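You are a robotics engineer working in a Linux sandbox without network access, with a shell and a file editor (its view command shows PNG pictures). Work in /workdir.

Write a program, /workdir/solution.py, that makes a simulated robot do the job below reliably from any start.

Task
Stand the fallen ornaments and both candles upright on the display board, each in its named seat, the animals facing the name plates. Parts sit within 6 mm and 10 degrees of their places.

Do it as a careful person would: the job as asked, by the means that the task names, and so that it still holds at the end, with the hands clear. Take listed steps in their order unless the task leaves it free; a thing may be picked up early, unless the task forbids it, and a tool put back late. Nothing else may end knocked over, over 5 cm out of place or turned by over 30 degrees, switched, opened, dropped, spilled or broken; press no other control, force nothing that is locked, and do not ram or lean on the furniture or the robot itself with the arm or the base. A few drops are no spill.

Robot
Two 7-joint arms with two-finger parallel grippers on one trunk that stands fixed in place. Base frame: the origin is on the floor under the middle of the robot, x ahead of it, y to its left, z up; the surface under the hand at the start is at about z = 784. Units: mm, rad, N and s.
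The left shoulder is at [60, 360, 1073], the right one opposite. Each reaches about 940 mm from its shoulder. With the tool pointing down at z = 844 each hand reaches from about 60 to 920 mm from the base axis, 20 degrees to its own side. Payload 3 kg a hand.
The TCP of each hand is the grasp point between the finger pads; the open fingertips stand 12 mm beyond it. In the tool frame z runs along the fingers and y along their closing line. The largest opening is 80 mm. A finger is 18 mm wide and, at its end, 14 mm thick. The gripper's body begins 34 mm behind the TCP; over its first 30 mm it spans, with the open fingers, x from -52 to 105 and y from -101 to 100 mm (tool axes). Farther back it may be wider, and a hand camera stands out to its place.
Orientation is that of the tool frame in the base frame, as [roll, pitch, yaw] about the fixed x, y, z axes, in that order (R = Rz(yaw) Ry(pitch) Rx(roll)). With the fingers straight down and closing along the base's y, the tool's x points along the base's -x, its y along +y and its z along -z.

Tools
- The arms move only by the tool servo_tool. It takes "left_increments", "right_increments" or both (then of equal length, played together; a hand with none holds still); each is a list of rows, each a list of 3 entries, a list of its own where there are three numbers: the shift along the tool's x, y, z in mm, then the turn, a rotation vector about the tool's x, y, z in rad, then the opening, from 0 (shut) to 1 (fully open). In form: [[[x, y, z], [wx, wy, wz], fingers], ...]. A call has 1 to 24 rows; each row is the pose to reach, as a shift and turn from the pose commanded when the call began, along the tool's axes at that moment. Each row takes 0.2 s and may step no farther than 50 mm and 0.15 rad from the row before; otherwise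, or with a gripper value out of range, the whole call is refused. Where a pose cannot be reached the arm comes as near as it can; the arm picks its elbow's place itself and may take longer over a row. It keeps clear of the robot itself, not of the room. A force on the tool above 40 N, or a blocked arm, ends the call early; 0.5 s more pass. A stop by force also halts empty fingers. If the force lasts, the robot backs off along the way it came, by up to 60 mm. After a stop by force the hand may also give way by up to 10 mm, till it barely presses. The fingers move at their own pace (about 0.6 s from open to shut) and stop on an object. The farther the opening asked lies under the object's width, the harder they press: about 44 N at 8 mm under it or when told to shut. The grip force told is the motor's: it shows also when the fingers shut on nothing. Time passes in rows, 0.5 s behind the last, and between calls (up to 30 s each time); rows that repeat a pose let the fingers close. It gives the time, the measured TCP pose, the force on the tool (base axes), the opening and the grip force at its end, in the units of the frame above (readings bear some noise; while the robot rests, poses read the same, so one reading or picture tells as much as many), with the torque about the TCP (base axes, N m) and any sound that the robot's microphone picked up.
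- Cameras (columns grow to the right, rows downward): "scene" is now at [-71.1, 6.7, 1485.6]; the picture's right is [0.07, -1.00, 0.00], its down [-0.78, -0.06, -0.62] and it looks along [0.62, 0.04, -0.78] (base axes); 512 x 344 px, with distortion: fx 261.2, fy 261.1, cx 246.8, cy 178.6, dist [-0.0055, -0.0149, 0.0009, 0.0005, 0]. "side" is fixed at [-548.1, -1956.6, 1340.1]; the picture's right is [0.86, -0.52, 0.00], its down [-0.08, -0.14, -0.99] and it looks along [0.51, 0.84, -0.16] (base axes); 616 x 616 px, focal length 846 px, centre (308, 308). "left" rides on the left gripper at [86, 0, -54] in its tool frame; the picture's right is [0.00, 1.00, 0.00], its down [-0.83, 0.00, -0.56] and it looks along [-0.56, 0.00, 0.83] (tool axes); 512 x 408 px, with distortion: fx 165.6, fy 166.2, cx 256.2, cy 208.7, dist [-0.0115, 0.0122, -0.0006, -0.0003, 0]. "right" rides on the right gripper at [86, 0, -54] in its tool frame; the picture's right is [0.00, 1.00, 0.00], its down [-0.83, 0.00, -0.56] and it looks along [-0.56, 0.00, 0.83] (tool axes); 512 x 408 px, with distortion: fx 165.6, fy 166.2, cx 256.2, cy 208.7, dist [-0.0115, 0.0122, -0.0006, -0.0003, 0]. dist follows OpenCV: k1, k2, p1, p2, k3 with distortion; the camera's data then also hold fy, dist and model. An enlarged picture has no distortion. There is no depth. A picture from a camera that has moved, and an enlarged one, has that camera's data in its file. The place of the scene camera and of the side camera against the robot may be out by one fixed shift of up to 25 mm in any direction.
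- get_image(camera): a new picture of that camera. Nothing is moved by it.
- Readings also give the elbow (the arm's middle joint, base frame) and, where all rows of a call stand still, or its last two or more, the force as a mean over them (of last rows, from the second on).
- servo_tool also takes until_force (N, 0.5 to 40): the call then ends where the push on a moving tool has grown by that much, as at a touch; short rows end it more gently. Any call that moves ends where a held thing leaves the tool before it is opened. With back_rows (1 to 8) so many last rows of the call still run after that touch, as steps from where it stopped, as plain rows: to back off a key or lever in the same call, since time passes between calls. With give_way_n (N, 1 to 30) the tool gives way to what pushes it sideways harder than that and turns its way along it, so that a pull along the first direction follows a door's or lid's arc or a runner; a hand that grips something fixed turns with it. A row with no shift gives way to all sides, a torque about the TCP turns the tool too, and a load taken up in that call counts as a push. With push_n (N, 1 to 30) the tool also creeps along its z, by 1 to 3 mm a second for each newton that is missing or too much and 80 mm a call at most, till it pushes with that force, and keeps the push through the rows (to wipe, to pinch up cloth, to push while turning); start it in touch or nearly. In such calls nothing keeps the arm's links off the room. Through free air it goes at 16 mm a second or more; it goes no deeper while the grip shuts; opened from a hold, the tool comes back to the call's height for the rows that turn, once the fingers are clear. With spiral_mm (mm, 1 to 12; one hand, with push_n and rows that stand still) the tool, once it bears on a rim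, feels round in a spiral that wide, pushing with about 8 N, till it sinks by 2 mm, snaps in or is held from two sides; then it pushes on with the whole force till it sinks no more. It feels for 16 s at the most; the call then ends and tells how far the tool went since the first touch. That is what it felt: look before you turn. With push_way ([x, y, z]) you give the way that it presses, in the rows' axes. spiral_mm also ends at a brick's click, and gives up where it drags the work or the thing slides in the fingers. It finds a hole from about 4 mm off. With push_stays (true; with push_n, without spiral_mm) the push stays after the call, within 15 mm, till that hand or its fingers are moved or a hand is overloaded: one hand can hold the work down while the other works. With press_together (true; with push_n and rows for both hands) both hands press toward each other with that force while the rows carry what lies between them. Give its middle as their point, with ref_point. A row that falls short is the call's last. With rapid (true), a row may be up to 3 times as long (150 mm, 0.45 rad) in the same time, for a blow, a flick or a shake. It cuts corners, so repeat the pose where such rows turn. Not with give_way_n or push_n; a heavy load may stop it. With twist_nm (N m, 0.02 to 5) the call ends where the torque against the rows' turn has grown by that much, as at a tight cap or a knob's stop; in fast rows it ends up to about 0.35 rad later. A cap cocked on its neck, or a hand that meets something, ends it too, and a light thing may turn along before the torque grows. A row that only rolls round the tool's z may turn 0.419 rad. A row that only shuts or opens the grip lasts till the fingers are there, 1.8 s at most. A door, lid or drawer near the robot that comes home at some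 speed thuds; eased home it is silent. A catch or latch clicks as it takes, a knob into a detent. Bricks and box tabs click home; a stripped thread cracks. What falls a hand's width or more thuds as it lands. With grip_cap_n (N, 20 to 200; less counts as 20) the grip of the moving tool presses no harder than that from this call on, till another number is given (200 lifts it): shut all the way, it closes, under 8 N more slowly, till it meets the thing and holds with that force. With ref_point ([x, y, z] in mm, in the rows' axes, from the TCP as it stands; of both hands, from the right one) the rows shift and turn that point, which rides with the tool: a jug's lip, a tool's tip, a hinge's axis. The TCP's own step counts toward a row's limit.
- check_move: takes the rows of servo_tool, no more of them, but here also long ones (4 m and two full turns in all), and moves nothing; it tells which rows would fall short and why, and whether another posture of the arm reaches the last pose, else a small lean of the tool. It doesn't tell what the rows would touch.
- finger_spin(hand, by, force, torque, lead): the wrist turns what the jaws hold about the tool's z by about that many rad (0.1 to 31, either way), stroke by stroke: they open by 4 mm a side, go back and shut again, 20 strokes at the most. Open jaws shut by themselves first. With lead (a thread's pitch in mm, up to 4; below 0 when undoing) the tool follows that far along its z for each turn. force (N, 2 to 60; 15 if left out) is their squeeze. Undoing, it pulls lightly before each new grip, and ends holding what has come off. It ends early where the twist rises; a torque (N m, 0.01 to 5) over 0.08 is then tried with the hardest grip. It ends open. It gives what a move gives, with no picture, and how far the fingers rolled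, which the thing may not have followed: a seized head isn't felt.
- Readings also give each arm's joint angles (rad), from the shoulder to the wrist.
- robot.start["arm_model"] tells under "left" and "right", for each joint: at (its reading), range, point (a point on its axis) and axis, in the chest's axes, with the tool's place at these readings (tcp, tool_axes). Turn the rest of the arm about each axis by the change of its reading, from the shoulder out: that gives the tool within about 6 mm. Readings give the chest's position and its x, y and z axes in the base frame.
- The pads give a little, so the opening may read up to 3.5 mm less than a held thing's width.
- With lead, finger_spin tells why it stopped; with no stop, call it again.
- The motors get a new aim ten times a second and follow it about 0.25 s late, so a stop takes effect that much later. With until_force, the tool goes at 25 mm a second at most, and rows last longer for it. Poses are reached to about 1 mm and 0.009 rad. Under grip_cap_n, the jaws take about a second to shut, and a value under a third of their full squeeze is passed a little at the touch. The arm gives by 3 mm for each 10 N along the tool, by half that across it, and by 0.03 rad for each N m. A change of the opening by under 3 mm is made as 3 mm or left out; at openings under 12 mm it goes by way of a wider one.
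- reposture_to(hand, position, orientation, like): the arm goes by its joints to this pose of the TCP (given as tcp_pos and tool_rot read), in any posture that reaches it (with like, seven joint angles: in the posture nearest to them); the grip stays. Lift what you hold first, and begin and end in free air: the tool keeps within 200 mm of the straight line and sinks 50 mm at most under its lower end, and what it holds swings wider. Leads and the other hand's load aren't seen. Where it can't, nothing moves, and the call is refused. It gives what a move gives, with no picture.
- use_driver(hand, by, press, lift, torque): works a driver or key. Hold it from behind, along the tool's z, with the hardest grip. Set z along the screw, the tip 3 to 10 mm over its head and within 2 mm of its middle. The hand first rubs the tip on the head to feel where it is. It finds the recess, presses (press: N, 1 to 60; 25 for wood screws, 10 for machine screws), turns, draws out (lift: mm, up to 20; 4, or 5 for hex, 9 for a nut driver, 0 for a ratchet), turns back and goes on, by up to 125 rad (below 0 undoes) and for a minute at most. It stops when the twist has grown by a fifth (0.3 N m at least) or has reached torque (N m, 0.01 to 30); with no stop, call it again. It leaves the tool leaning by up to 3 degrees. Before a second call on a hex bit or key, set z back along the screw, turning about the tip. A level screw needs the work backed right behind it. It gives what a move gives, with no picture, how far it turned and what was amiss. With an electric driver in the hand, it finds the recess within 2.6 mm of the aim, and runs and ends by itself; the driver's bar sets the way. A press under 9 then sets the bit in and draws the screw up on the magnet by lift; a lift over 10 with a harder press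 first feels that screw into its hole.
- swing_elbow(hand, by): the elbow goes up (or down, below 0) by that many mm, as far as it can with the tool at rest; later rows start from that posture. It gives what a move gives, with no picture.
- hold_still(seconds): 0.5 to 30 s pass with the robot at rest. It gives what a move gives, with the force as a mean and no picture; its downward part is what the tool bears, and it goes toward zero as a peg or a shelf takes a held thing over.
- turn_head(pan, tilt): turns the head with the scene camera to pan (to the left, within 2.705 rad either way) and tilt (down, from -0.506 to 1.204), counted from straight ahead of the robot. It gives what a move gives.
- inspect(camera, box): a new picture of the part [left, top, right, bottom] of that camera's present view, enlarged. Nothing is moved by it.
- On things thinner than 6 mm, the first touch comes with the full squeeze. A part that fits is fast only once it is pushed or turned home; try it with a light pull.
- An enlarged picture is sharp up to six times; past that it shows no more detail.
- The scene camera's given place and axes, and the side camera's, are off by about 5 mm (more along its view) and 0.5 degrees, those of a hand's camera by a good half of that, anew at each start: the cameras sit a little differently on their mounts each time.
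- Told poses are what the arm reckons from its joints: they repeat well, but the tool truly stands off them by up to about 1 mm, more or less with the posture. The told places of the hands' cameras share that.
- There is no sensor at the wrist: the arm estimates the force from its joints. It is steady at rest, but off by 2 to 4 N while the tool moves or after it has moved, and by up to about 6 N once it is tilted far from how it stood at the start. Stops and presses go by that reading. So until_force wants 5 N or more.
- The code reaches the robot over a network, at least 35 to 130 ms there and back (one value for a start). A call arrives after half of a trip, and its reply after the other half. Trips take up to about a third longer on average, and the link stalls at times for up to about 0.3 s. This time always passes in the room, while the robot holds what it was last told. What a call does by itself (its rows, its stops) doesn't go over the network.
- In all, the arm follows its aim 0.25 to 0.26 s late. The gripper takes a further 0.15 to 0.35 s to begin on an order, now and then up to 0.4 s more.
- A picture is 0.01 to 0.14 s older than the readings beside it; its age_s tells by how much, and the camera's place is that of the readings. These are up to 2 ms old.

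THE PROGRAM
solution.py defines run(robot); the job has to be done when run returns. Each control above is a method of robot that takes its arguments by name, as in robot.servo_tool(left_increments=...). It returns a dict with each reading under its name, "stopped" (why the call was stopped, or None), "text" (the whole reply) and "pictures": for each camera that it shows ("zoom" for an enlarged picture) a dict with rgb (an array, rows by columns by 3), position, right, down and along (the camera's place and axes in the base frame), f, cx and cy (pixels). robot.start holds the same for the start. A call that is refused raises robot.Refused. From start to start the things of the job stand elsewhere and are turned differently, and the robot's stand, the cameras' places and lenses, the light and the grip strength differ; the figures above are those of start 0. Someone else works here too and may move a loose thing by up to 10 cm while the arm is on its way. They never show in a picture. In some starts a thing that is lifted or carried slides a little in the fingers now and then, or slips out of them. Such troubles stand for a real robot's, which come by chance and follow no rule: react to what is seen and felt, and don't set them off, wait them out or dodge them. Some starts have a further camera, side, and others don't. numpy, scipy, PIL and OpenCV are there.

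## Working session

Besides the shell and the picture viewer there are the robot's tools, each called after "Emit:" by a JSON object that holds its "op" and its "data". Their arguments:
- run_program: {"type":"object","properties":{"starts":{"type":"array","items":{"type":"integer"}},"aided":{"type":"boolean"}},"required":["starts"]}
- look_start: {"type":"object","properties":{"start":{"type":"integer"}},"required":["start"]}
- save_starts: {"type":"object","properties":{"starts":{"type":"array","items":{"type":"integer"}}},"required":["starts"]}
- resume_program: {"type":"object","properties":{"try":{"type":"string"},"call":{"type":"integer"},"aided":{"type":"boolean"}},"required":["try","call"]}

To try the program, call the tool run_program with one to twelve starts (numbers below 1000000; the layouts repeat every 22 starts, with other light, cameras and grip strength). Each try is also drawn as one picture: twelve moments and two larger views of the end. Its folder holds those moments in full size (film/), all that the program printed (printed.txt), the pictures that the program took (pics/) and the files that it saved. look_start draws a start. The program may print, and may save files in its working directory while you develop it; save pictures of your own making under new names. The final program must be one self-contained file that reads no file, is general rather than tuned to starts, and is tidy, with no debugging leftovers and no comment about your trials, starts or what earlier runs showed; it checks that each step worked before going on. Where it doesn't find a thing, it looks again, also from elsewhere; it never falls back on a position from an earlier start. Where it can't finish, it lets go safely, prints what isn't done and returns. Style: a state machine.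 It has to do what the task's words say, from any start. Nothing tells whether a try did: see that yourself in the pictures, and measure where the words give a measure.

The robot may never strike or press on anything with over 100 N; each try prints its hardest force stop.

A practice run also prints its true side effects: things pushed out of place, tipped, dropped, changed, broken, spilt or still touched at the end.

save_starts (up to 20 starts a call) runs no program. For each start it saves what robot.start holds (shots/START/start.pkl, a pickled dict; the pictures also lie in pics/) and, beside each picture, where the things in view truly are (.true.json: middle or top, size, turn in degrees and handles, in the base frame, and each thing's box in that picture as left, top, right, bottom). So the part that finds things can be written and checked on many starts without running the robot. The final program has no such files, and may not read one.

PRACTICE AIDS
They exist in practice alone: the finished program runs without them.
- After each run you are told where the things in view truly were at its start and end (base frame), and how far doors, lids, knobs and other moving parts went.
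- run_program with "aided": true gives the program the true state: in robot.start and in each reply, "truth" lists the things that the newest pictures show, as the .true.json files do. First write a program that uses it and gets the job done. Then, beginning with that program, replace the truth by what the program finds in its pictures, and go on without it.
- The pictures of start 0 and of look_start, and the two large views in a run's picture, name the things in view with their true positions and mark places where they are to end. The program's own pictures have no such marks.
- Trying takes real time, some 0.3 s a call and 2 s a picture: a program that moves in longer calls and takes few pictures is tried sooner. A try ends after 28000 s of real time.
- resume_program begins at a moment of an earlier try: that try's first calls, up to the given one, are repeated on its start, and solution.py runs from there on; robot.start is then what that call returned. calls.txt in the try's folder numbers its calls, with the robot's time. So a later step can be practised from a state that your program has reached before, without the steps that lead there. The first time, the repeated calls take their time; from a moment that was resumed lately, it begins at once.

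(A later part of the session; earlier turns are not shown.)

View /workdir/viz/m.png

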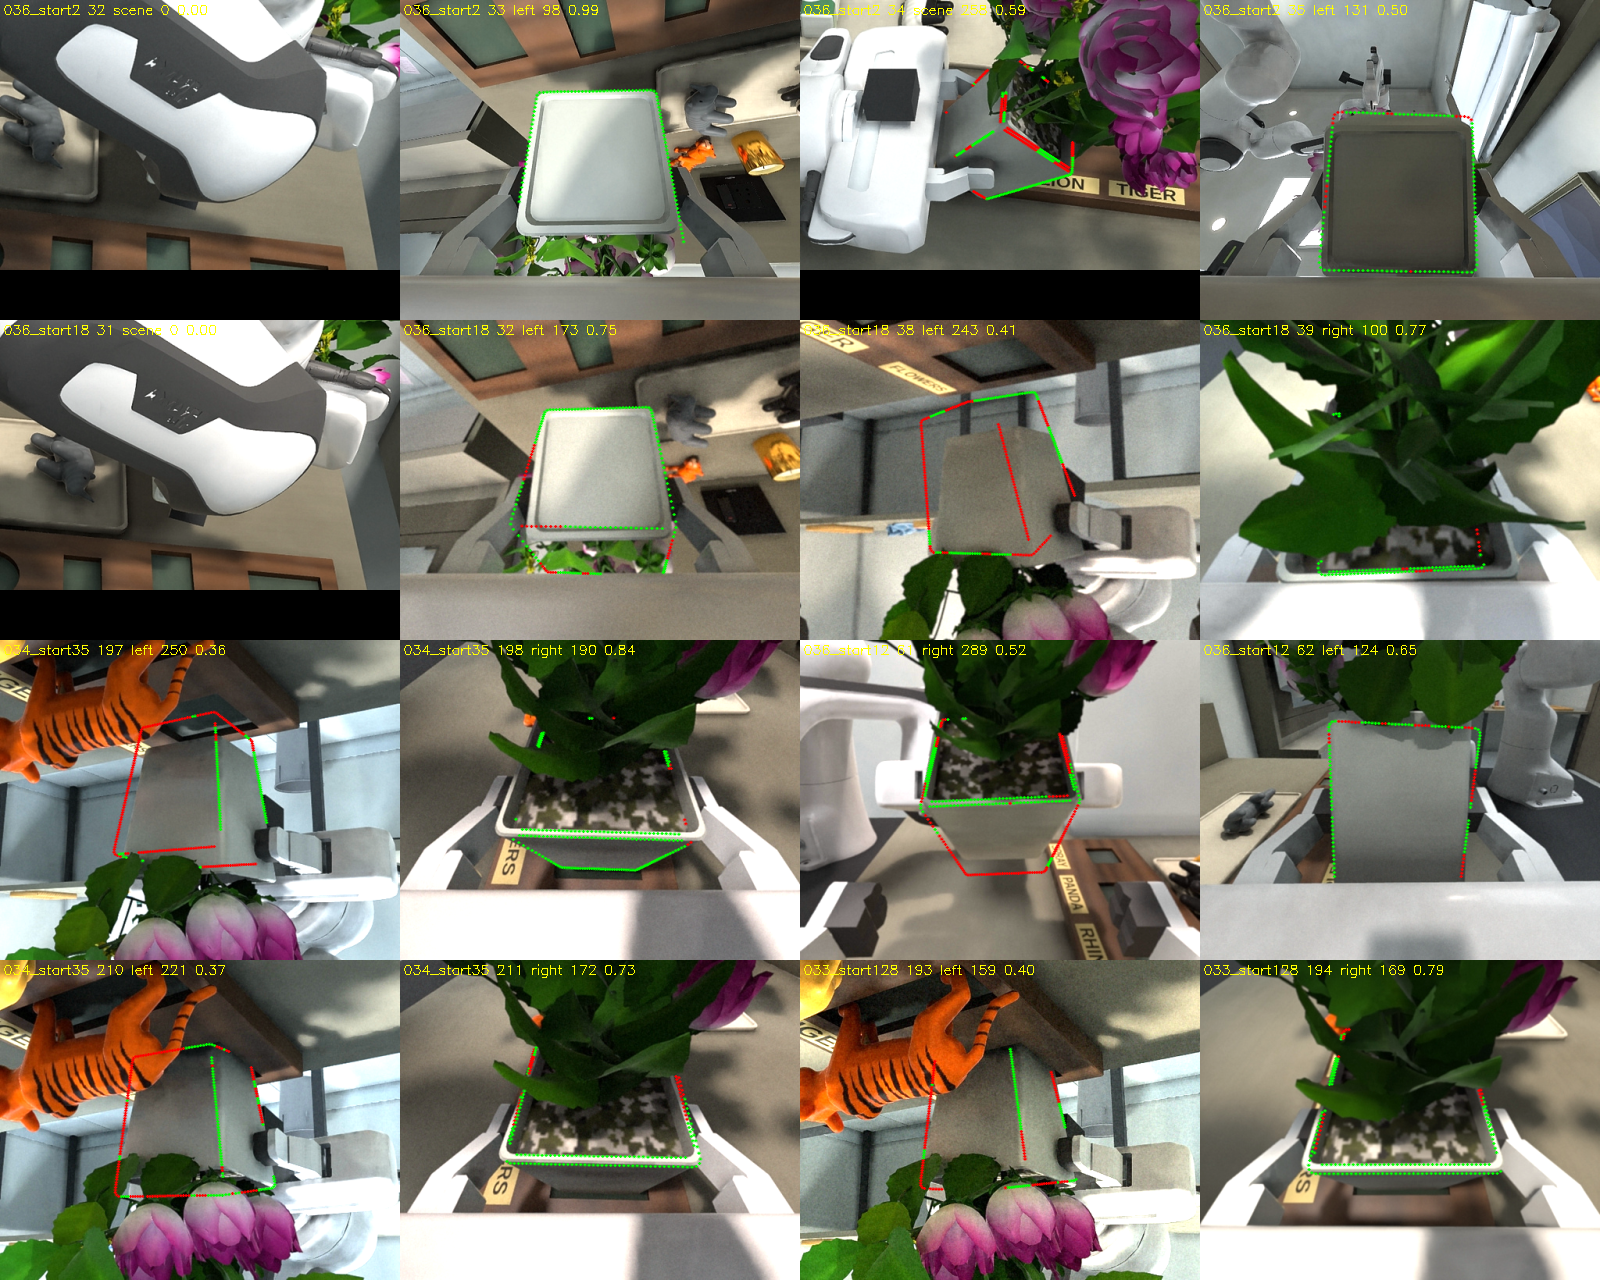

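```bash
cd /workdir; cat /tmp/var/v1.py > /tmp/var/v2.py; cat >> /tmp/var/v2.py <<'EOF'
def slip_guesses(shape, believed, pads, views, weights, screens, count=6):
    steps, swings = np.arange(-18, 19, 2.0), np.arange(-39, 40, 3.0)
    slides = np.array([(across, 0, along) for across in steps for along in steps])
    scores = np.zeros((len(swings), len(slides)))
    for view, weight in zip(views, weights):
        grid = np.dstack([*np.meshgrid(*[np.arange(0, n, 4.0) for n in view.size])]) + 1.5
        rays = unit(np.dstack([(grid - view.middle) / view.focal, np.ones(grid.shape[:2])])) @ view.frame[:3, :3].T
        mask = view.sees(view.eye + rays * (np.linalg.norm(pads[:3, 3] - view.eye) - 12), screens).astype(np.float32)
        mask = cv2.resize(mask, tuple(view.size)); mask[[0, -1]] = mask[:, [0, -1]] = 0
        grey = np.exp(-0.5 * ((((view.tones - view.camera.cast)[..., 1:] - (0, -0.05)) / GREY) ** 4).sum(2)).astype(np.float32)
        for row, swing in zip(scores, swings):
            frame = pads @ pose(turn(Y, swing)) @ inverse(pads) @ believed
            points, normals, kinds = shape.outline(frame, view.eye, 2.5)
            keep = ~screened(view.eye, points, move_balls(frame, shape.foliage) * (1, 1, 1, 0.85))
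            points, normals, kinds = points[keep], normals[keep], kinds[keep]
            if len(points) < 10: continue
            mixes = np.array([OUTWARD_MIXES.get(kind, (0, 0, 0)) for kind in kinds])
            moved = points + (slides @ pads[:3, :3].T)[:, None]
            step = ndimage.uniform_filter1d(view.sample(view.tones, moved + 1.2 * normals) - view.sample(view.tones, moved - 1.2 * normals), 3, axis=1)
            strength = np.where(mixes.any(1), np.maximum((step * mixes).sum(2), 0), np.linalg.norm(step * (1, 2.5, 2), axis=2))
            strength *= view.sample(grey, moved - 1.2 * normals)
            seen = view.sample(mask, moved)
            row += weight * (np.minimum(strength / 0.15, 1) * seen).sum(1) / (seen.sum(1) + 30)
    scores = scores.reshape(len(swings), len(steps), len(steps)) / np.sum(weights)
    scores -= 0.001 * np.abs(swings)[:, None, None] + 0.002 * np.hypot(*np.meshgrid(steps, steps))
    peaks = np.argwhere(scores == ndimage.maximum_filter(scores, 3))
    peaks = peaks[np.argsort(-scores[tuple(peaks.T)])[:count]]
    return [pads @ pose(turn(Y, swings[a]), (steps[b], 0, steps[c])) @ inverse(pads) @ believed for a, b, c in peaks]
def fit_held(shape, believed, pads, views, screens, squared):
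    def tried(guess, reaches=NEAR_SEARCH, play=POT_PLAY, bonus=0.0):
        frame = fit(shape, guess, views, play, screens, reaches, pads)
        score = np.average([agreement(shape, frame, view, screens) for view in views], weights=weights)
        return score + bonus - np.dot(difference(believed, frame, gripped), (0.003, 0.0015)) - 0.03*max(0,sunk(views[0].camera.cell,shape,frame)-2), frame
    gripped = apply(inverse(believed), pads[:3, 3])
    shown = np.array([len(visible_outline(shape, believed, view, screens)[0]) for view in views])
    weights = np.clip(shown / AMPLE_POINTS, (0.2,1), 1) ** 2 * (2, 1)
    found = [(0.33, believed), tried(believed), tried(believed, WIDE_SEARCH)]
    found += [tried(guess, NEAR_SEARCH[2:]) for guess in slip_guesses(shape, believed, pads, views, weights, screens, 10)]
    return max(found, key=lambda one: one[0])[1]
EOF
time (tools/ph.sh v2 slip /tmp/var/v2.py; tools/ph.sh v2 asis /tmp/var/v2.py); awk '$7>6' /tmp/ph_v2_slip.txt | head -40; echo;  awk '$7>6' /tmp/ph_v2_asis.txt | head -40
```

```text
68 cases, >5mm 6, >10mm , >25mm , mean capped 1.98676, mean time 2.93088
88 cases, >5mm 22, >10mm 10, >25mm 3, mean capped 3.5625, mean time 2.78409
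034_start35 192 right pass_on_pot 15.3 3.3 7.0 0.85 0.28 3.0
036_start1 48 left place_pot 25.2 3.2 6.9 0.53 0.73 2.6
036_start12 57 scene lift_pot 30.8 5.8 7.8 0.33 0.85 3.5

033_start113 230 left place_pot 2.8 6.0 6.3 0.51 0.68 2.3
033_start113 234 left place_pot 9.1 8.7 6.2 0.63 0.46 2.5
033_start113 236 left place_pot 9.5 7.4 10.9 0.42 0.78 3.3
033_start122 203 left place_pot 6.5 4.8 6.2 0.63 0.52 2.7
033_start122 216 right pass_on_pot 5.4 3.9 8.5 0.60 0.53 3.1
033_start124 184 left place_pot 19.4 0.6 12.4 0.54 0.58 3.3
034_start34 201 left place_pot 3.9 3.1 7.1 0.50 0.49 2.9
034_start35 181 left place_pot 8.8 8.7 7.6 0.68 0.60 2.6
034_start35 192 right pass_on_pot 5.3 3.3 6.7 0.80 0.36 3.1
034_start35 203 left place_pot 18.2 16.4 16.6 0.56 0.68 2.8
036_start12 31 scene lift_pot 33.2 35.3 17.3 0.45 0.69 2.2
036_start12 57 scene lift_pot 38.4 5.8 31.8 0.48 0.59 2.8
036_start12 59 scene pass_on_pot 15.8 18.2 7.8 0.50 0.75 2.7
036_start12 61 right pass_on_pot 18.1 2.0 16.8 0.53 0.63 2.5
036_start18 31 scene lift_pot 47.5 48.0 143.7 0.00 0.98 1.7
036_start18 33 scene pass_on_pot 43.3 37.6 15.8 0.43 0.47 2.5
036_start2 32 scene lift_pot 46.5 18.4 147.2 0.00 0.99 2.5
036_start2 34 scene pass_on_pot 64.9 4.1 14.2 0.59 0.51 2.8
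036_start3 31 scene lift_pot 2.7 7.3 6.4 0.54 0.59 2.3
036_start4 31 scene lift_pot 46.9 8.7 9.2 0.00 0.68 2.9
real	4m31.493s
user	7m4.977s
sys	0m29.496s
```

```bash
cd /workdir; cat > dev/phdbg.py <<'EOF'
exec(open(sys.argv[1]).read()); shape=SHAPES['pot']; recs={}; C0=np.array([-48.9,-40.5,164.0])
_fit=fit
for a in sys.argv[2:]:
    mode,run,i=a.split(':'); i=int(i); d=recs[run]=recs.get(run) or load_rec(run); b,f=pickle.load(open(f'/tmp/phfit/{mode}_{run}_{i}.pkl','rb')); V=d['views']; r=V[i+1]
    c=np.array([t for k in (i,i+1) for t in V[k]['truth'] or () if 'flower pot' in t['name']][-1]['centre'])
    pads=backed(r['hands'][r['cam']][0],-PAD_MIDDLE); screens=[move_balls(p,SHAPES[n].balls) for n,p in r['things'] if p is not None]; views=[d['view'](i),d['view'](i+1)]
    print(a)
    def fit(*k):
        f=_fit(*k); print(f'  err {np.linalg.norm(apply(k[1],C0)-c):5.1f} -> {np.linalg.norm(apply(f,C0)-c):5.1f}',six(inverse(pads)@f@inverse(b)@pads).round(0),[(len(visible_outline(shape,f,v,screens)[0]),round(agreement(shape,f,v,screens),2)) for v in views]); return f
    fit_held(shape,b,pads,views,screens,False)
    fit(shape,r['fitted'][1],views,POT_PLAY,screens,NEAR_SEARCH[2:],pads)
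EOF
tools/run.sh dev/phdbg.py /tmp/var/v2.py asis:036_start18:31 asis:036_start12:57 asis:036_start12:61 asis:034_start35:203 asis:033_start124:184 asis:036_start2:34 | tr -s ' '; tools/run.sh dev/phview.py /tmp/var/v2.py asis:036_start18:31 asis:036_start12:57 asis:036_start12:31 asis:034_start35:203 asis:033_start124:184 asis:036_start18:33 && echo ok
```

```text
asis:036_start18:31
 err 47.5 -> 41.5 [-2. 0. -4. -2. 4. -1.] [(0, 0.0), (203, 0.48)]
 err 47.5 -> 8.0 [-3. -0. -4. 1. 19. -1.] [(0, 0.0), (160, 0.65)]
 err 9.6 -> 8.1 [-3. -0. -4. 1. 19. -1.] [(0, 0.0), (160, 0.65)]
 err 13.5 -> 10.2 [-4. 1. -2. 1. 17. -0.] [(0, 0.0), (161, 0.6)]
 err 5.6 -> 10.8 [-4. 1. -2. 0. 17. -1.] [(0, 0.0), (161, 0.61)]
 err 129.6 -> 143.8 [ 13. -1. 5. -1. -45. -1.] [(0, 0.0), (92, 0.98)]
 err 126.9 -> 143.7 [ 13. -1. 5. -1. -45. -1.] [(0, 0.0), (92, 0.98)]
 err 27.5 -> 4.4 [-5. 1. 1. 1. 21. -0.] [(0, 0.0), (133, 0.45)]
 err 17.4 -> 20.5 [ 2. -0. 1. 1. 11. -0.] [(15, 0.0), (193, 0.52)]
 err 3.6 -> 6.7 [ 1. -1. 2. 1. 18. 1.] [(14, 0.0), (162, 0.57)]
 err 13.0 -> 12.2 [-10. -0. 9. 0. 18. -1.] [(0, 0.0), (162, 0.66)]
 err 54.3 -> 53.1 [ 2. 1. -13. 4. 4. 0.] [(0, 0.0), (160, 0.69)]
 err 48.0 -> 50.6 [ 0. 0. -8. -3. 2. -3.] [(0, 0.0), (181, 0.65)]
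asis:036_start12:57
 err 38.4 -> 7.3 [ -4. -0. -4. -1. -17. -0.] [(104, 0.34), (120, 0.82)]
 err 38.4 -> 7.5 [ -4. -0. -4. -1. -17. -0.] [(102, 0.34), (120, 0.83)]
 err 12.2 -> 7.5 [ -4. -0. -4. -1. -17. -0.] [(102, 0.33), (120, 0.83)]
 err 10.0 -> 9.6 [ 8. 0. 2. -0. -15. -1.] [(120, 0.12), (176, 0.59)]
 err 13.4 -> 9.9 [ -6. -0. -5. 0. -18. 0.] [(108, 0.32), (118, 0.69)]
 err 35.2 -> 31.8 [-5. -0. 3. -0. -1. -0.] [(236, 0.48), (157, 0.59)]
 err 21.0 -> 17.1 [ 2. 0. 3. 0. -8. -0.] [(238, 0.34), (164, 0.55)]
 err 18.3 -> 17.2 [ 19. -0. 6. 0. -18. 1.] [(162, 0.12), (177, 0.63)]
 err 53.7 -> 52.7 [ 23. 0. 13. -0. -40. 0.] [(225, 0.28), (218, 0.36)]
 err 37.1 -> 37.7 [ 21. 0. 11. -1. -33. 1.] [(189, 0.24), (175, 0.36)]
 err 50.0 -> 45.1 [ 21. 0. 11. -1. -37. -0.] [(218, 0.4), (189, 0.33)]
 err 19.8 -> 25.4 [ 18. -0. 13. 0. -23. 0.] [(209, 0.24), (178, 0.22)]
 err 5.8 -> 4.2 [ -1. -0. -3. -1. -17. -0.] [(111, 0.7), (126, 0.7)]
asis:036_start12:61
 err 18.1 -> 11.9 [ 1. -1. -1. -0. -4. 0.] [(287, 0.33), (129, 0.46)]
 err 18.1 -> 6.9 [ 2. -0. -1. 1. -6. 0.] [(289, 0.29), (130, 0.38)]
 err 9.2 -> 10.4 [ 4. -0. -1. -1. -6. 1.] [(285, 0.5), (130, 0.45)]
 err 14.7 -> 11.8 [ 3. 1. -6. 2. -6. -0.] [(283, 0.52), (123, 0.5)]
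 err 17.8 -> 16.8 [-1. -0. -0. -0. -1. 0.] [(286, 0.53), (126, 0.63)]
 err 27.3 -> 26.1 [-5. -0. -4. -1. 2. 0.] [(296, 0.41), (117, 0.54)]
 err 21.4 -> 21.4 [-3. -1. 1. -0. 2. 0.] [(288, 0.41), (121, 0.56)]
 err 25.8 -> 29.8 [ -1. -1. -14. -1. -2. 1.] [(289, 0.58), (115, 0.43)]
 err 35.3 -> 35.5 [-12. -0. -0. -0. 9. -0.] [(310, 0.51), (105, 0.34)]
 err 28.8 -> 23.7 [ 2. 0. -2. -0. 1. 1.] [(285, 0.43), (126, 0.49)]
 err 42.3 -> 40.4 [ 1. -0. 1. 0. 11. 1.] [(296, 0.33), (128, 0.44)]
 err 36.2 -> 36.4 [ 7. 0. -3. 3. 7. -0.] [(273, 0.47), (126, 0.34)]
 err 2.0 -> 1.3 [ 5. -0. 2. 2. -7. -1.] [(282, 0.52), (135, 0.54)]
asis:034_start35:203
 err 18.2 -> 14.0 [ 4. 0. -1. 1. 1. 1.] [(205, 0.49), (232, 0.6)]
 err 18.2 -> 13.6 [ 6. 1. -2. 1. -0. 1.] [(213, 0.37), (225, 0.47)]
 err 18.2 -> 16.6 [ 2. -0. -1. 1. -0. 1.] [(206, 0.56), (228, 0.68)]
 err 9.9 -> 8.3 [-3. -1. -3. -1. 6. -1.] [(219, 0.52), (229, 0.49)]
 err 30.3 -> 28.7 [-12. -1. 6. -1. 1. -1.] [(209, 0.39), (165, 0.6)]
 err 22.3 -> 21.3 [-12. 0. -6. -1. 15. -0.] [(205, 0.28), (88, 0.69)]
 err 22.7 -> 15.5 [ 1. -1. -9. -1. 12. -3.] [(228, 0.24), (172, 0.36)]
 err 27.5 -> 30.1 [-13. 0. -3. 1. -3. 2.] [(332, 0.15), (156, 0.44)]
 err 17.6 -> 13.8 [ 3. 0. -1. -3. 14. -1.] [(228, 0.35), (262, 0.58)]
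 err 17.2 -> 13.8 [ -3. -2. -10. -1. 10. -0.] [(216, 0.28), (152, 0.74)]
 err 8.9 -> 2.9 [ 4. 0. 4. -2. 10. -4.] [(227, 0.34), (255, 0.82)]
 err 20.6 -> 20.2 [-16. 0. 12. 0. 9. -2.] [(189, 0.3), (151, 0.61)]
 err 16.4 -> 15.5 [ 2. 0. -1. 1. 0. 2.] [(206, 0.55), (226, 0.71)]
asis:033_start124:184
 err 19.4 -> 20.7 [ 0. 0. -1. 1. -1. 1.] [(300, 0.33), (207, 0.76)]
 err 19.4 -> 19.6 [ 6. 2. -5. 2. -4. 2.] [(356, 0.28), (208, 0.56)]
 err 19.4 -> 20.7 [ 0. 0. -1. 1. -1. 1.] [(297, 0.35), (203, 0.75)]
 err 10.2 -> 12.4 [-2. -0. -3. -1. 4. 1.] [(204, 0.54), (193, 0.58)]
 err 15.3 -> 18.0 [-7. 0. -6. -1. 14. -1.] [(216, 0.41), (109, 0.63)]
 err 11.3 -> 9.6 [-6. -0. 3. -2. 15. -1.] [(213, 0.33), (216, 0.54)]
 err 11.6 -> 11.1 [-7. 0. 8. -1. 11. 0.] [(204, 0.21), (210, 0.54)]
 err 13.7 -> 11.1 [-10. -1. 4. -1. 14. -1.] [(206, 0.33), (199, 0.41)]
 err 10.6 -> 14.7 [13. 0. -9. 2. -3. 2.] [(313, 0.32), (201, 0.57)]
 err 17.0 -> 16.3 [ -5. -1. -13. 0. -0. 2.] [(291, 0.16), (153, 0.58)]
 err 94.2 -> 90.8 [-11. -1. 16. 0. -26. 1.] [(381, 0.21), (201, 0.29)]
 err 23.1 -> 21.2 [-13. -0. -9. -2. 3. -1.] [(128, 0.16), (101, 0.67)]
 err 0.6 -> 2.0 [ 4. 2. 3. -4. 12. -5.] [(225, 0.59), (252, 0.82)]
asis:036_start2:34
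 err 64.9 -> 74.3 [ 3. -3. -0. -2. -4. 7.] [(317, 0.22), (163, 0.34)]
 err 64.9 -> 97.3 [ 5. -1. -3. 3. -12. 5.] [(279, 0.23), (201, 0.41)]
 err 17.4 -> 14.2 [-2. -0. 0. -3. 22. 2.] [(261, 0.59), (131, 0.51)]
 err 9.3 -> 12.4 [-4. -1. 6. 0. 24. 3.] [(286, 0.36), (159, 0.4)]
 err 64.8 -> 48.3 [-6. 0. -3. -2. 9. 1.] [(301, 0.27), (133, 0.33)]
 err 25.0 -> 30.0 [ 0. -0. 5. 2. 14. 0.] [(256, 0.35), (133, 0.33)]
 err 50.3 -> 32.2 [-4. 0. -2. -2. 15. -0.] [(239, 0.42), (106, 0.38)]
 err 99.4 -> 100.4 [ 7. -0. -3. -1. -15. 2.] [(280, 0.27), (204, 0.25)]
 err 50.1 -> 53.3 [-2. -0. 1. -0. 5. 1.] [(316, 0.23), (132, 0.3)]
 err 26.0 -> 30.7 [-2. -2. -8. -0. 19. 3.] [(267, 0.37), (91, 0.26)]
 err 29.5 -> 25.1 [ -1. -0. -14. -3. 22. -0.] [(325, 0.29), (127, 0.42)]
 err 56.7 -> 43.5 [-2. -0. -5. -3. 11. 2.] [(312, 0.26), (132, 0.4)]
 err 4.1 -> 4.9 [-3. 0. -0. -2. 27. 1.] [(282, 0.56), (128, 0.54)]
ok
```

View /workdir/viz/m.png

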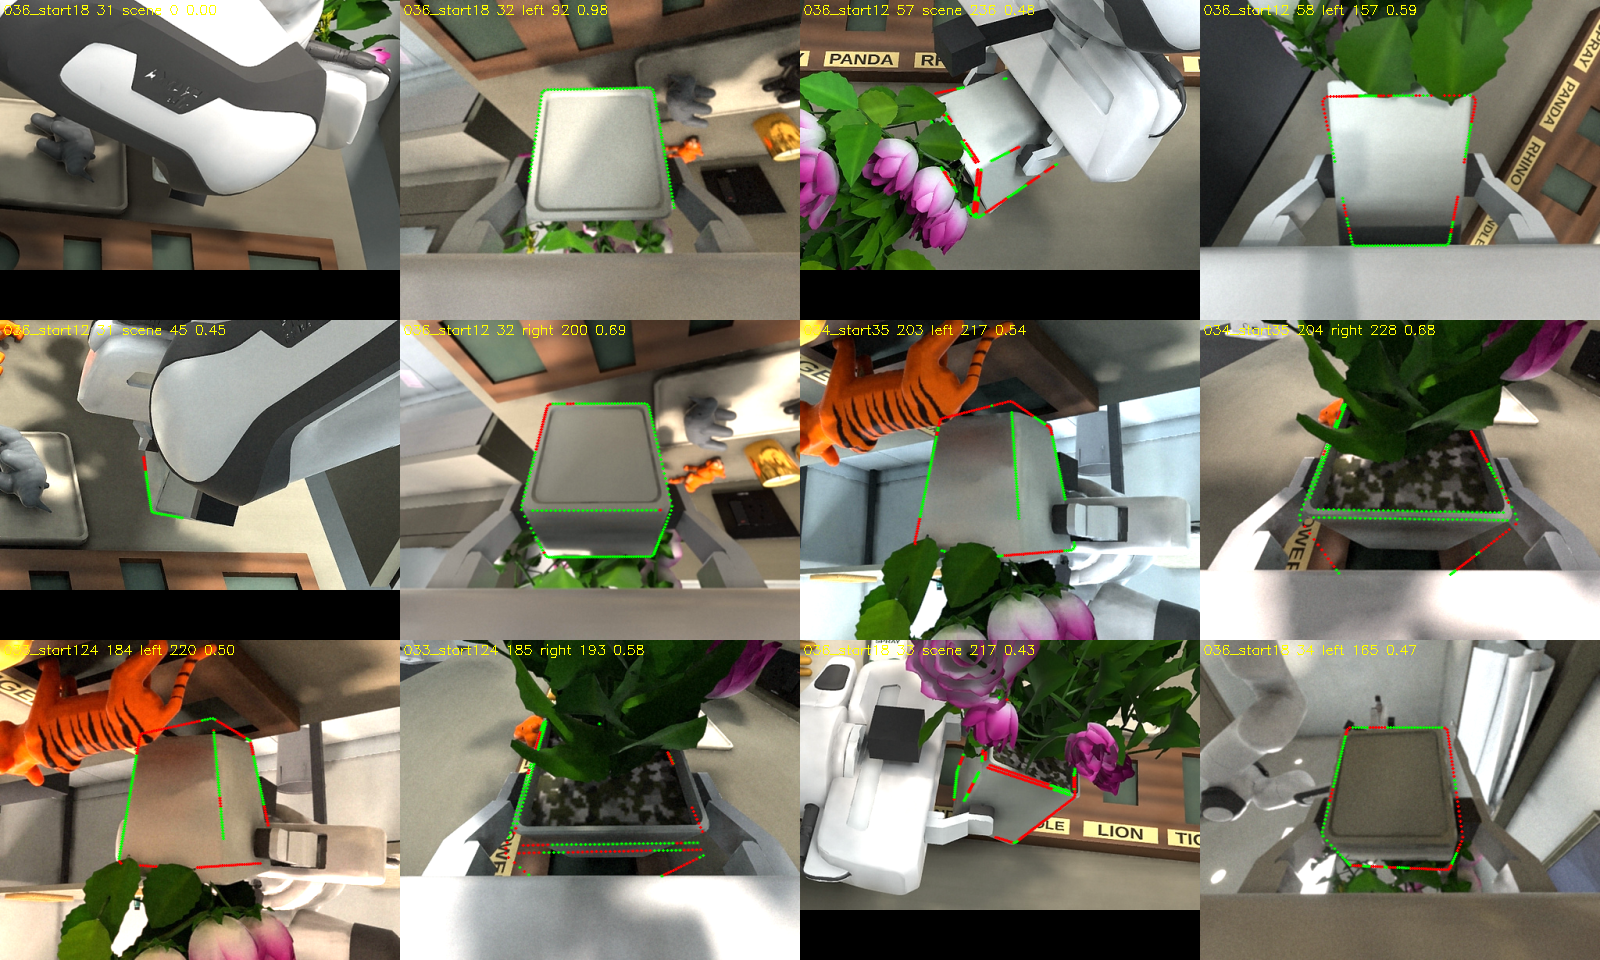

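```bash
cd /workdir; cat src/10_geometry.py; grep -n "agreement(\|visible_outline(\|best_matches(\|\.edges(\|colour_match(\|in_board(" src/*.py | cut -c1-170; rm -rf /tmp/src_bak_036; cp -r src /tmp/src_bak_036
```

```text
"""Stands the fallen ornaments and both candles in their named seats on the display board.

The cameras are first set true on the board. Each thing is then found by fitting a model of its form
to the pictures, gripped where there is room, turned upright (by way of the table or the other hand
where one grip cannot do it), lowered into its seat by sight and touch, and checked there.

Units are mm, N and s; angles are in degrees, save for joints and twists (rad). A pose is a 4 x 4 matrix.
"""
import collections
import functools
import itertools
import math

import cv2
import numpy as np
from scipy import ndimage
from scipy.sparse.csgraph import dijkstra
from scipy.spatial.distance import cdist
from scipy.spatial.transform import Rotation


class Trouble(Exception):
    """A step did not work; the state machine recovers and looks again."""


class Refusal(Trouble):
    """The robot would not do a call, and nothing has moved."""


# ------------------------------------------------------------------ geometry

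DEG = math.pi / 180
X, Y, Z = np.eye(3)
HANDS = ("left", "right")
NOTHING = np.array([(0, 0, -1e4, 0)])       # one ball (x, y, z, radius) far from everything


def unit(v):
    v = np.asarray(v, float)
    return v / np.linalg.norm(v, axis=-1, keepdims=True)


def turn(axis, degrees):
    return Rotation.from_rotvec(np.asarray(axis, float) * degrees * DEG).as_matrix()


def rotvec(matrix):
    return Rotation.from_matrix(matrix).as_rotvec()


def euler(matrix):
    """Roll, pitch and yaw."""
    yaw = math.atan2(matrix[1, 0], matrix[0, 0])
    rest = turn(Z, -yaw / DEG) @ matrix
    return [math.atan2(-rest[1, 2], rest[1, 1]), math.atan2(-rest[2, 0], rest[0, 0]), yaw]


def pose(rotation=None, position=(0, 0, 0)):
    result = np.eye(4)
    if rotation is not None:
        result[:3, :3] = rotation
    result[:3, 3] = position
    return result


def inverse(frame):
    return np.linalg.inv(frame)


def apply(frames, points):
    """Points (n, 3) or one point through one frame or a stack of frames."""
    points = np.asarray(points, float)
    moved = np.atleast_2d(points) @ np.swapaxes(frames[..., :3, :3], -1, -2) + frames[..., None, :3, 3]
    return moved[..., 0, :] if points.ndim == 1 else moved


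def shifted(frame, shift):
    """The frame moved along the base axes."""
    return pose(None, shift) @ frame


def backed(tool, distance):
    """The tool drawn back along its fingers."""
    return tool @ pose(None, (0, 0, -distance))


def twist(change):
    """A small motion from a shift and a rotation vector."""
    return pose(Rotation.from_rotvec(change[3:]).as_matrix(), change[:3])


def difference(a, b, at=(0, 0, 0)):
    """Distance in mm (of the point 'at') and angle in degrees between two frames."""
    angle = np.linalg.norm(rotvec(a[:3, :3].T @ b[:3, :3])) / DEG
    return float(np.linalg.norm(apply(a, at) - apply(b, at))), float(angle)


def departs(a, b, distance, angle, at=(0, 0, 0)):
    return np.greater(difference(a, b, at), (distance, angle)).any()


def nearest(frames, frame):
    return min(frames, key=lambda one: difference(one, frame)[1])


def tool_pose(position, approach, closing):
    z = unit(approach)
    y = unit(closing - z * np.dot(closing, z))
    return pose(np.column_stack([np.cross(y, z), y, z]), position)


def looking(eye, target):
    """A frame at the eye whose z points at the target."""
    sight = unit(target - eye)
    return tool_pose(eye, sight, np.eye(3)[np.abs(sight).argmin()])


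def hanging(position, yaw=0, lean=0):
    """The tool pointing down, turned about the vertical and leant toward its camera."""
    return pose(turn(Z, yaw) @ turn(Y, 180 - lean), position)


class Boxes:
    """Oriented boxes, each given as (frame, lower corner, upper corner)."""

    def __init__(self, boxes):
        self.boxes = [(frame, np.array(low, float), np.array(high, float)) for frame, low, high in boxes]
        self.axes = np.hstack([frame[:3, :3] for frame, _, _ in self.boxes])
        self.offset = np.hstack([apply(frame, (low + high) / 2) @ frame[:3, :3] for frame, low, high in self.boxes])
        self.half = np.array([(high - low) / 2 for _, low, high in self.boxes])

    def distance(self, points):
        """Signed distance of each point to the nearest box."""
        out = np.abs(points @ self.axes - self.offset).reshape(points.shape[:-1] + self.half.shape) - self.half
        deepest = np.maximum(np.maximum(out[..., 0], out[..., 1]), out[..., 2])
        out = np.maximum(out, 0)
        return (np.sqrt(np.einsum("...i,...i->...", out, out)) + np.minimum(deepest, 0)).min(-1)

    def cut(self, eye, points, grow):
        """Whether a box, grown a little, lies between the eye and each point."""
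        start = (eye @ self.axes - self.offset).reshape(self.half.shape)
        way = ((points - eye) @ self.axes).reshape((-1,) + self.half.shape)
        way[way == 0] = 1e-9
        middle, spread = -start / way, (self.half + grow) / np.abs(way)
        enter, leave = (middle - spread).max(2), (middle + spread).min(2)
        return ((enter < leave) & (enter > 0) & (enter < 1.02)).any(1)

    def edge_points(self, spacing):
        points = []
        for frame, low, high in self.boxes:
            counts = np.ceil((high - low) / spacing).astype(int) + 1
            grid = np.array(list(itertools.product(*map(np.linspace, low, high, counts))))
            points.append(apply(frame, grid[((grid == low) | (grid == high)).sum(1) >= 2]))
        return np.vstack(points)

    def moved(self, frame):
        return [(frame @ own, low, high) for own, low, high in self.boxes]


def move_balls(frames, balls):
    centres = apply(frames, balls[..., :3])
    return np.concatenate([centres, np.broadcast_to(balls[..., 3:], centres.shape[:-1] + (1,))], -1)


def screened(eye, points, balls):
    """Whether a ball lies between the eye and each point."""
    centres, ranges = balls[:, :3] - eye, np.linalg.norm(points - eye, axis=1, keepdims=True)
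    along = ((points - eye) / ranges) @ centres.T
    return (((centres ** 2).sum(1) - along ** 2 < (balls[:, 3] + 1) ** 2) & (along > 0) & (along < ranges)).any(1)


def ball_gaps(moving, fixed):
    """Least gap between each set of moving balls (n, k, 4) and the fixed balls (m, 4)."""
    flat = moving.reshape(-1, 4)
    gaps = (cdist(flat[:, :3], fixed[:, :3]) - fixed[:, 3]).min(1) - flat[:, 3]
    return gaps.reshape(moving.shape[:2]).min(1)
src/52_board.py:79:            offsets, clearness = view.edges(points, normals, reach, kinds[seen])
src/54_finder.py:30:            points, normals, mixes = visible_outline(shape, shifted(frame, change[own]), view, screens)
src/54_finder.py:32:                offsets, clearness = view.edges(points, normals, reach, mixes)
src/54_finder.py:52:def mean_agreement(shape, frame, views, screens):
src/54_finder.py:53:    return np.mean([agreement(shape, frame, view, screens) for view in views])
src/54_finder.py:63:        mean_agreement(shape, free, views, screens) > mean_agreement(shape, level, views, screens) + 0.08)
src/54_finder.py:67:def visible_outline(shape, frame, view, screens):
src/54_finder.py:74:    seen = view.sees(points, [*screens, leaves]) & ~view.camera.cell.in_board(points)
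src/54_finder.py:78:def agreement(shape, frame, view, screens=()):
src/54_finder.py:80:    points, normals, mixes = visible_outline(shape, frame, view, screens)
src/54_finder.py:84:    offsets, clearness = view.edges(points, normals, 3 * slack, mixes)
src/54_finder.py:86:    score = (0.65 * on_edges + 0.35 * colour_match(shape, frame, view, screens, on_edges)) * min(1, len(points) / AMPLE_POINTS)
src/54_finder.py:105:def colour_match(shape, frame, view, screens, otherwise):
src/54_finder.py:188:def best_matches(view, shape, frames, anchor, normal, screens, count):
src/54_finder.py:229:    return best_matches(view, shape, frames, shape.sign_centre, Z, screens, 6)
src/54_finder.py:239:        score = np.average([agreement(shape, frame, view, screens) for view in views], weights=weights)
src/54_finder.py:249:    shown = np.array([len(visible_outline(shape, believed, view, screens)[0]) for view in views])
src/54_finder.py:256:        found += [tried(guess) for guess in best_matches(views[0], shape, frames, gripped, pads[:3, 1], screens, 3)]
src/60_cell.py:50:    def in_board(self, points):
src/66_search.py:75:                    found.append((agreement(shape, frame, view, screens) - doubt - 0.3 * (1 - match), frame))
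src/66_search.py:96:        score = agreement(shape, frame, view, screens)
src/66_search.py:100:    if in_sight > 0.45 or (shape.leafy and colour_match(shape, thing.pose, view, screens, 1) < 0.15):
src/66_search.py:109:        points, normals, _ = visible_outline(thing.shape, thing.pose, view, screens + earlier_screens)
src/66_search.py:156:    found = [(agreement(shape, frame, views[0], screens), frame) for frame in frames]
src/66_search.py:160:        found += [(agreement(shape, frame, views[0], screens) - 0.1, frame) for frame in frames]
src/66_search.py:172:        scores = np.array([[agreement(shape, one, view, screens) for view in views[:count]] for one in joint])
src/66_search.py:179:        frame = max(frame, upended, key=lambda one: mean_agreement(shape, one, views, screens))
src/66_search.py:200:        if not reach or agreement(shape, thing.pose, views[0], cell.screens(thing)) > FAIR:
src/80_skills.py:170:            on_rim = mean_agreement(shape, free, views, screens) > mean_agreement(shape, flush, views, screens) + 0.05
```

```bash
cd /workdir; cat src/66_search.py src/64_survey.py
```

```text
MOST_SETBACKS = 12
SEARCH_ORDER = ("pot", "tiger", "spray", "candle", "lion", "panda", "rhino")


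def zoom_on(camera, shape, frame):
    """An enlarged picture of a thing."""
    pot_alone = shape.leafy and camera.hand
    view = camera.look([(*apply(frame, Z * 40), 100) if pot_alone else (*apply(frame, shape.centre), shape.radius + 35)])
    return anchored(camera, view, shape, frame)


def anchored(camera, view, shape, frame):
    """The view set true by the board's edges. A hand's camera keeps that correction until its arm travels on."""
    cell, correction = camera.cell, camera.anchor
    if correction is None and cell.on_board(frame[:3, 3]):
        board, met = calibrate(cell.board, [view], NEARBY_PLAY, FIXED, cell.screens() + [move_balls(frame, shape.balls)])
        correction = cell.board @ inverse(board) if met > 0.6 else None
        camera.anchor = correction if camera.hand else None
    if correction is not None:
        view.told = correction @ view.told
    return view


def overview(cell):
    corners = [(x, y, 30, 150) for x in (-220, 300) for y in (-330, 330)] + [(345, 0, 150, 80)]
    return cell.cameras["scene"].look(move_balls(cell.room, np.array(corners, float)))


def spot_freshener(cell, view):
    """Finds the air freshener, a tall pale can behind the board that the hands must keep clear of."""
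    probes = [((0, 27 * side, z), (0, 49 * side, z), 0.1) for side in (1, -1) for z in range(15, 200, 20)]
    probes += [((-12, y, z), (-out, y, 0), 0.08) for y in (-12, 0, 12) for z, out in ((6, 20), (14, 28))]
    probes += [((26, y, 208), (56, y, 212), 0.17) for y in (-12, 0, 12)]
    inner, outer, weights = (np.array(column, float) for column in zip(*probes))
    places = apply(cell.room, [(x, y, -BOARD_THICKNESS) for x in range(100, 386, 5) for y in range(-330, 351, 5)])
    ahead = unit((places - view.eye) * (1, 1, 0))
    axes = np.stack([ahead, np.cross(Z, ahead), np.broadcast_to(Z, ahead.shape)], 1)
    inner, outer, paleness = places[:, None] + inner @ axes, places[:, None] + outer @ axes, view.tones @ np.float32((1, -2, 3))
    scores = (np.clip(view.sample(paleness, inner) - view.sample(paleness, outer), -0.4, 0.4) * view.inside(outer)) @ weights
    for thing in cell.placed():
        scores[cdist(places, apply(thing.pose, thing.shape.spheres[:, :3])).min(1) < 35] = 0
    best = (scores > scores.max() - 0.08) & (np.linalg.norm(places - places[scores.argmax()], axis=1) < 40)
    if scores.max() > 0.8:
        cell.freshener = pose(cell.room[:3, :3], places[best].mean(0))


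def sightings(cell, thing, view):
    """Places on the table where the picture has the thing's colour and no other thing is known."""
    shape, places = thing.shape, []
    others = np.vstack([NOTHING] + [move_balls(other.pose, other.shape.balls[other.shape.balls[:, 3] < 17])
                                    for other in cell.placed(thing)])
    height = cell.board[2, 3] + (80 if shape.leafy else 5)
    for ray in spots(view, shape):
        place = view.eye + ray * (height - view.eye[2]) / min(ray[2], -0.05)
        if cell.on_table(place + shape.leafy * 60 * unit(cell.room[:3, 3] - place)) and view.sees(place[None], [others])[0]:
            places.append(place)
    return places


def identify(cell, thing, view, place):
    """How the thing would best lie about this place to explain the picture: (agreement, pose)."""
    shape, screens, found = thing.shape, cell.screens(thing), [(0.0, None)]
    place = next((seen for seen in sightings(cell, thing, view) if np.linalg.norm(seen - place) < shape.radius + 10), place)
    for rests, doubt in ((shape.rests, 0.0), (shape.leans, 0.08)):
        if not rests or max(score for score, _ in found) > GOOD:
            break
        for guess in resting_guesses(view, shape, rests, place, cell.ground(place), screens):
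            guess = shifted(guess, Z * (cell.ground(apply(guess, shape.centre)) - cell.ground(place)))
            for reaches in (NEAR_SEARCH, WIDE_SEARCH):
                frame = fit_resting(shape, guess, [view], screens, reaches)
                match, frame = best_foliage(shape, frame, view) if shape.leafy else (1, frame)
                if all(np.linalg.norm(apply(frame, shape.centre) - other.centre) > 28 for other in cell.placed(thing)):
                    found.append((agreement(shape, frame, view, screens) - doubt - 0.3 * (1 - match), frame))
    return max(found, key=lambda one: one[0])


def search(cell, thing, view):
    """Looks for the thing in a wide picture, and more closely wherever that has its colour."""
    found = [(SURE, None)]
    for place in sightings(cell, thing, view)[:4]:
        close = view.camera.look([(*place, 230 if thing.shape.leafy else thing.shape.radius + 45)])
        found.append(identify(cell, thing, close, place))
        if found[-1][0] > GOOD:
            break
    thing.pose = max(found, key=lambda one: one[0])[1]


def confirm(cell, thing, view):
    """Checks that the thing is still where it was. If it has been moved, its pose is renewed or dropped."""
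    shape, screens = thing.shape, cell.screens(thing)
    for closely in (False, True):
        view = zoom_on(view.camera, shape, thing.pose) if closely else view
        frame = fit_resting(shape, thing.pose, [view], screens)
        score = agreement(shape, frame, view, screens)
        if score > SURE and not departs(frame, thing.pose, 9, 12, shape.centre):
            return
    in_sight = view.sees(shape.outline(thing.pose, view.eye)[0], [*screens, move_balls(thing.pose, shape.foliage)]).mean()
    if in_sight > 0.45 or (shape.leafy and colour_match(shape, thing.pose, view, screens, 1) < 0.15):
        thing.pose, thing.seat = frame if score > GOOD else None, None


def watch_seat(cell, thing, view):
    """Compares a seated thing's outline with the last overview. If that has changed, its seat has to be checked anew."""
    screens = cell.screens(thing)
    if thing.seat and thing.last_seen:
        before, earlier_screens = thing.last_seen
        points, normals, _ = visible_outline(thing.shape, thing.pose, view, screens + earlier_screens)
        if len(points) > 20:
            band = points[:, None] + normals[:, None] * np.linspace(-6, 3, 7)[:, None]
            old, new = (unit((np.diff(one.sample(one.tones, band), axis=1) * (1, 2.5, 2)).ravel()) for one in (before, view))
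            thing.seat = thing.seat if old @ new > 0.82 else None
    thing.last_seen = thing.seat and (view, screens)


def sweep(cell, missing):
    """Looks for things that the head does not see from above each part of the table."""
    for x, y in itertools.product((-170, 60, 260), (-240, 0, 240)):
        hand = cell.hands["left" if y > 0 else "right"]
        if any(thing.pose is None for thing in missing):
            hand.other.park()
            reach = plan_look(hand, apply(cell.room, [(x, y, 0)]), 330)
            if reach:
                reach.enter()
                view = cell.cameras[hand.name].look([(*apply(cell.room, (x, y, 0)), 220)])
                for thing in missing:
                    if thing.pose is None:
                        search(cell, thing, view)
    for thing in missing:
        thing.setbacks += 3 * (thing.pose is None)


def survey(cell):
    """Brings the places of all things up to date, with both hands out of the way."""
    cell.park_hands()
    view = overview(cell)
    board_stays(cell, view)
    for thing in cell.placed():
        confirm(cell, thing, view)
    for thing in sorted(cell.things, key=lambda thing: SEARCH_ORDER.index(thing.name)):
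        if thing.pose is None:
            search(cell, thing, view)
    for thing in cell.things:
        watch_seat(cell, thing, view)
    spot_freshener(cell, view)
    sweep(cell, [thing for thing in cell.things if thing.pose is None and thing.setbacks < MOST_SETBACKS])


def locate(cell, thing, views):
    """Fits a thing that rests somewhere to the views, the newest first. Older ones count as far as that one bears them out."""
    shape, screens = thing.shape, cell.screens(thing)
    frames = [fit_resting(shape, thing.pose, views[:1], screens, reaches) for reaches in (NEAR_SEARCH, WIDE_SEARCH)]
    frames += [fit_resting(shape, nearest(seat.poses(cell.board), thing.pose), views[:1], screens)
               for seat in cell.free_seats(thing) if difference(seat.poses(cell.board)[0], thing.pose)[0] < 40]
    found = [(agreement(shape, frame, views[0], screens), frame) for frame in frames]
    if max(score for score, _ in found) < GOOD:
        toward_head = unit(cell.cameras["scene"].frame[:3, 3] - thing.centre)
        frames = [fit_resting(shape, shifted(thing.pose, toward_head * depth), views[:1], screens, WIDE_SEARCH) for depth in (18, 36, -18)]
        found += [(agreement(shape, frame, views[0], screens) - 0.1, frame) for frame in frames]
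    if max(score for score, _ in found) < GOOD and not shape.leafy:
        score, frame = identify(cell, thing, views[0], thing.centre)
        found.append((score - 0.1, frame))
    score, frame = max(found, key=lambda one: one[0])
    if score < DOUBTFUL:
        thing.pose = thing.seat = None
        search(cell, thing, views[0].camera.look())
        raise Trouble(f"the {thing.name} is not where it was")
    for count in range(len(views), 1, -1):
        joint = [fit_resting(shape, guess, views[:count], screens, reaches)
                 for guess, reaches in ((thing.pose, NEAR_SEARCH), (frame, NEAR_SEARCH), (frame, WIDE_SEARCH))]
        scores = np.array([[agreement(shape, one, view, screens) for view in views[:count]] for one in joint])
        best = scores.sum(1).argmax()
        if scores[best, 0] > score - 0.06:
            frame = joint[best]
            break
    if any(shows_other_end(shape, frame, view, screens) for view in views):
        upended = fit_resting(shape, frame @ pose(turn(X, 180), Z * shape.height), views, screens)
        frame = max(frame, upended, key=lambda one: mean_agreement(shape, one, views, screens))
    thing.pose = frame


def examine(cell, thing):
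    """Takes a close look at the thing with a hand's camera, and another if that leaves doubt. Returns the views."""
    shape = thing.shape
    cell.park_hands()
    wide = shape.leafy and cell.cameras["scene"].look([(*apply(thing.pose, Z * shape.sign_centre[2]), 300)])
    views = [zoom_on(cell.cameras["scene"], shape, thing.pose)]
    hands = sorted(cell.hands.values(), key=lambda hand: np.linalg.norm(hand.arm.shoulder - thing.centre))
    for _ in range(2):
        eyes = [view.eye for view in views]
        reach = next(filter(None, (plan_look(hand, shape.landmarks(thing.pose), 200, eyes, thing) for hand in hands)), None)
        if reach:
            reach.hand.other.park()
            reach.enter()
            views.insert(0, zoom_on(cell.cameras[reach.hand.name], shape, thing.pose))
        locate(cell, thing, views)
        if wide:
            thing.pose = best_foliage(shape, thing.pose, wide)[1]
        if not reach or agreement(shape, thing.pose, views[0], cell.screens(thing)) > FAIR:
            break
    return views


# ---------------------------------------------------- looking round the table

BOARD_PLAY = (30, 30, 3, 0.0002, 0.0002, 0.05)
NEARBY_PLAY = (2, 2, 0.5, 0.0002, 0.0002, 0.003)
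SLIDING_PLAY = (8, 8, 0.01, 0.00001, 0.00001, 0.02)
FIXED = (0.01,) * 3 + (0.00001,) * 3


def spot_board(cell):
    """Finds the board roughly with the head's camera. If that fails, the head turns and the hands draw back."""
    scene, (pan, tilt) = cell.cameras["scene"], cell.readings["head pan, tilt"]
    for draw_back in (False, True):
        for hand in cell.hands.values() if draw_back else ():
            hand.line(shifted(hand.tool, (min(0, 300 - hand.tool[0, 3]), 0, max(0, 1080 - hand.tool[2, 3]))), touch=TOUCH_N)
        for aside in (0, 0.35, -0.35):
            if abs(cell.readings["head pan, tilt"][0] - pan - aside) > 0.05:
                cell.call("turn_head", pan=pan + aside, tilt=tilt)
                scene.adopt(cell.call("get_image", camera="scene")["pictures"]["scene"])
            near = pose(None, (550, 0, TABLE_HEIGHT + BOARD_THICKNESS))
            board, score = match_board(scene.look(), near, 300, range(-24, 25, 3), 5)
            if score > 0.6:
                return board
    raise Trouble("the display board is not to be seen")


def board_balls(board, ys, radius):
    return move_balls(board, np.array([(0, y, 0, radius) for y in ys], float))


def measure_cast(view, board):
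    """The camera's colour cast, from the bare table in front of the board."""
    points = apply(board, [(x, y, -BOARD_THICKNESS) for x in range(-150, -80, 10) for y in range(-330, 331, 15)])
    points = points[view.sees(points)]
    if len(points) > 15:
        view.camera.cast[1:] = np.clip(np.median(view.sample(view.tones, points[None])[0], 0) - TABLE_TONE, -0.12, 0.12)[1:]


def board_views(hand):
    """Pictures of the board from several sides, taken with the hand's camera."""
    cell, views = hand.cell, []
    side = math.copysign(110, hand.arm.shoulder[1])
    for yaw, lean in ((0, 0), (0, 25), (80, 0), (170, -15), (-80, 0)):
        attitudes = [(yaw + more, lean) for more in (0, 15, -15)]
        tools = np.vstack([viewpoints(hand, apply(cell.board, (x, side, 0)), attitudes, (230, 270, 320)) for x in (-10, -70)])
        obstacles = cell.obstacles(hand)
        costs = crowding(obstacles.hand_gap(tools, hand.width), 25, 45) + np.arange(len(tools)) / 10
        reach = next(reaches(hand, tools[:, None], costs, obstacles), None)
        if reach:
            reach.enter()
            views.append(cell.cameras[hand.name].look(board_balls(cell.board, (side - 130, side + 130), 100)))
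            if len(views) == 1:
                board, score = match_board(views[0], cell.board, 60, range(-4, 5), 3)
                cell.board = cell.room = board if score > 0.5 else cell.board
                measure_cast(views[0], cell.board)
    return views


def close_views(camera, board):
    return [camera.look(board_balls(board, (y,), 100)) for y in (-220, 0, 220)]


def align_cameras(cell):
    """Finds the board exactly, and by it the errors in the mounts of all three cameras."""
    scene = cell.cameras["scene"]
    cell.board = cell.room = spot_board(cell)
    views = []
    for hand in cell.hands.values():
        hand.other.park()
        views += board_views(hand)
        hand.park()
    cell.board, met = calibrate(cell.board, views, BOARD_PLAY, (4, 4, 4, 0.007, 0.007, 0.007), cell.screens())
    cell.room = cell.board
    if met < 0.6:
        raise Trouble("the hands' cameras do not make out the board")
    whole = scene.look(board_balls(cell.board, (-300, 300), 130))
    seen, _ = match_board(whole, cell.board, 70, range(-3, 4), 3)
    scene.error = inverse(scene.mount) @ shifted(scene.frame, (cell.board - seen)[:3, 3])
    calibrate(cell.board, close_views(scene, cell.board), FIXED, (15, 15, 15, 0.009, 0.009, 0.009), cell.screens())
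    measure_cast(whole, cell.board)


def board_stays(cell, view):
    """Checks in a wide picture of the head's that the board lies where it did. If not, it is found again."""
    def moved(board):
        return np.linalg.norm(apply(board @ inverse(cell.board), seen) - seen, axis=1).max() > 2.5

    screens = cell.screens() + [move_balls(hand.tool, hand.load_balls()) for hand in cell.hands.values() if hand.load]
    edges = board_edges(cell.board, view.eye)[0]
    seen = edges[view.sees(edges, screens)]
    board, met = calibrate(cell.board, [view], SLIDING_PLAY, FIXED, screens)
    if len(seen) < 0.15 * len(edges) or (met > 0.5 and not moved(board)):
        return True
    matched = match_board(view, cell.board, 110, range(-20, 21, 2), 4, screens)[0]
    views = close_views(view.camera, matched)
    guesses = [cell.board, board, calibrate(matched, views, SLIDING_PLAY, FIXED, screens)[0]]
    fits = [calibrate(guess, views, SLIDING_PLAY, FIXED, screens) for guess in guesses]
    board, met = max(fits, key=lambda one: one[1] - 0.1 * moved(one[0]))
    if met < 0.6 or not moved(board):
        return True
    for thing in cell.placed():
        if cell.on_board(thing.pose[:3, 3]):
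            thing.pose = board @ inverse(cell.board) @ thing.pose
    for camera in cell.cameras.values():
        camera.anchor = None
    cell.board = board
    return False
```

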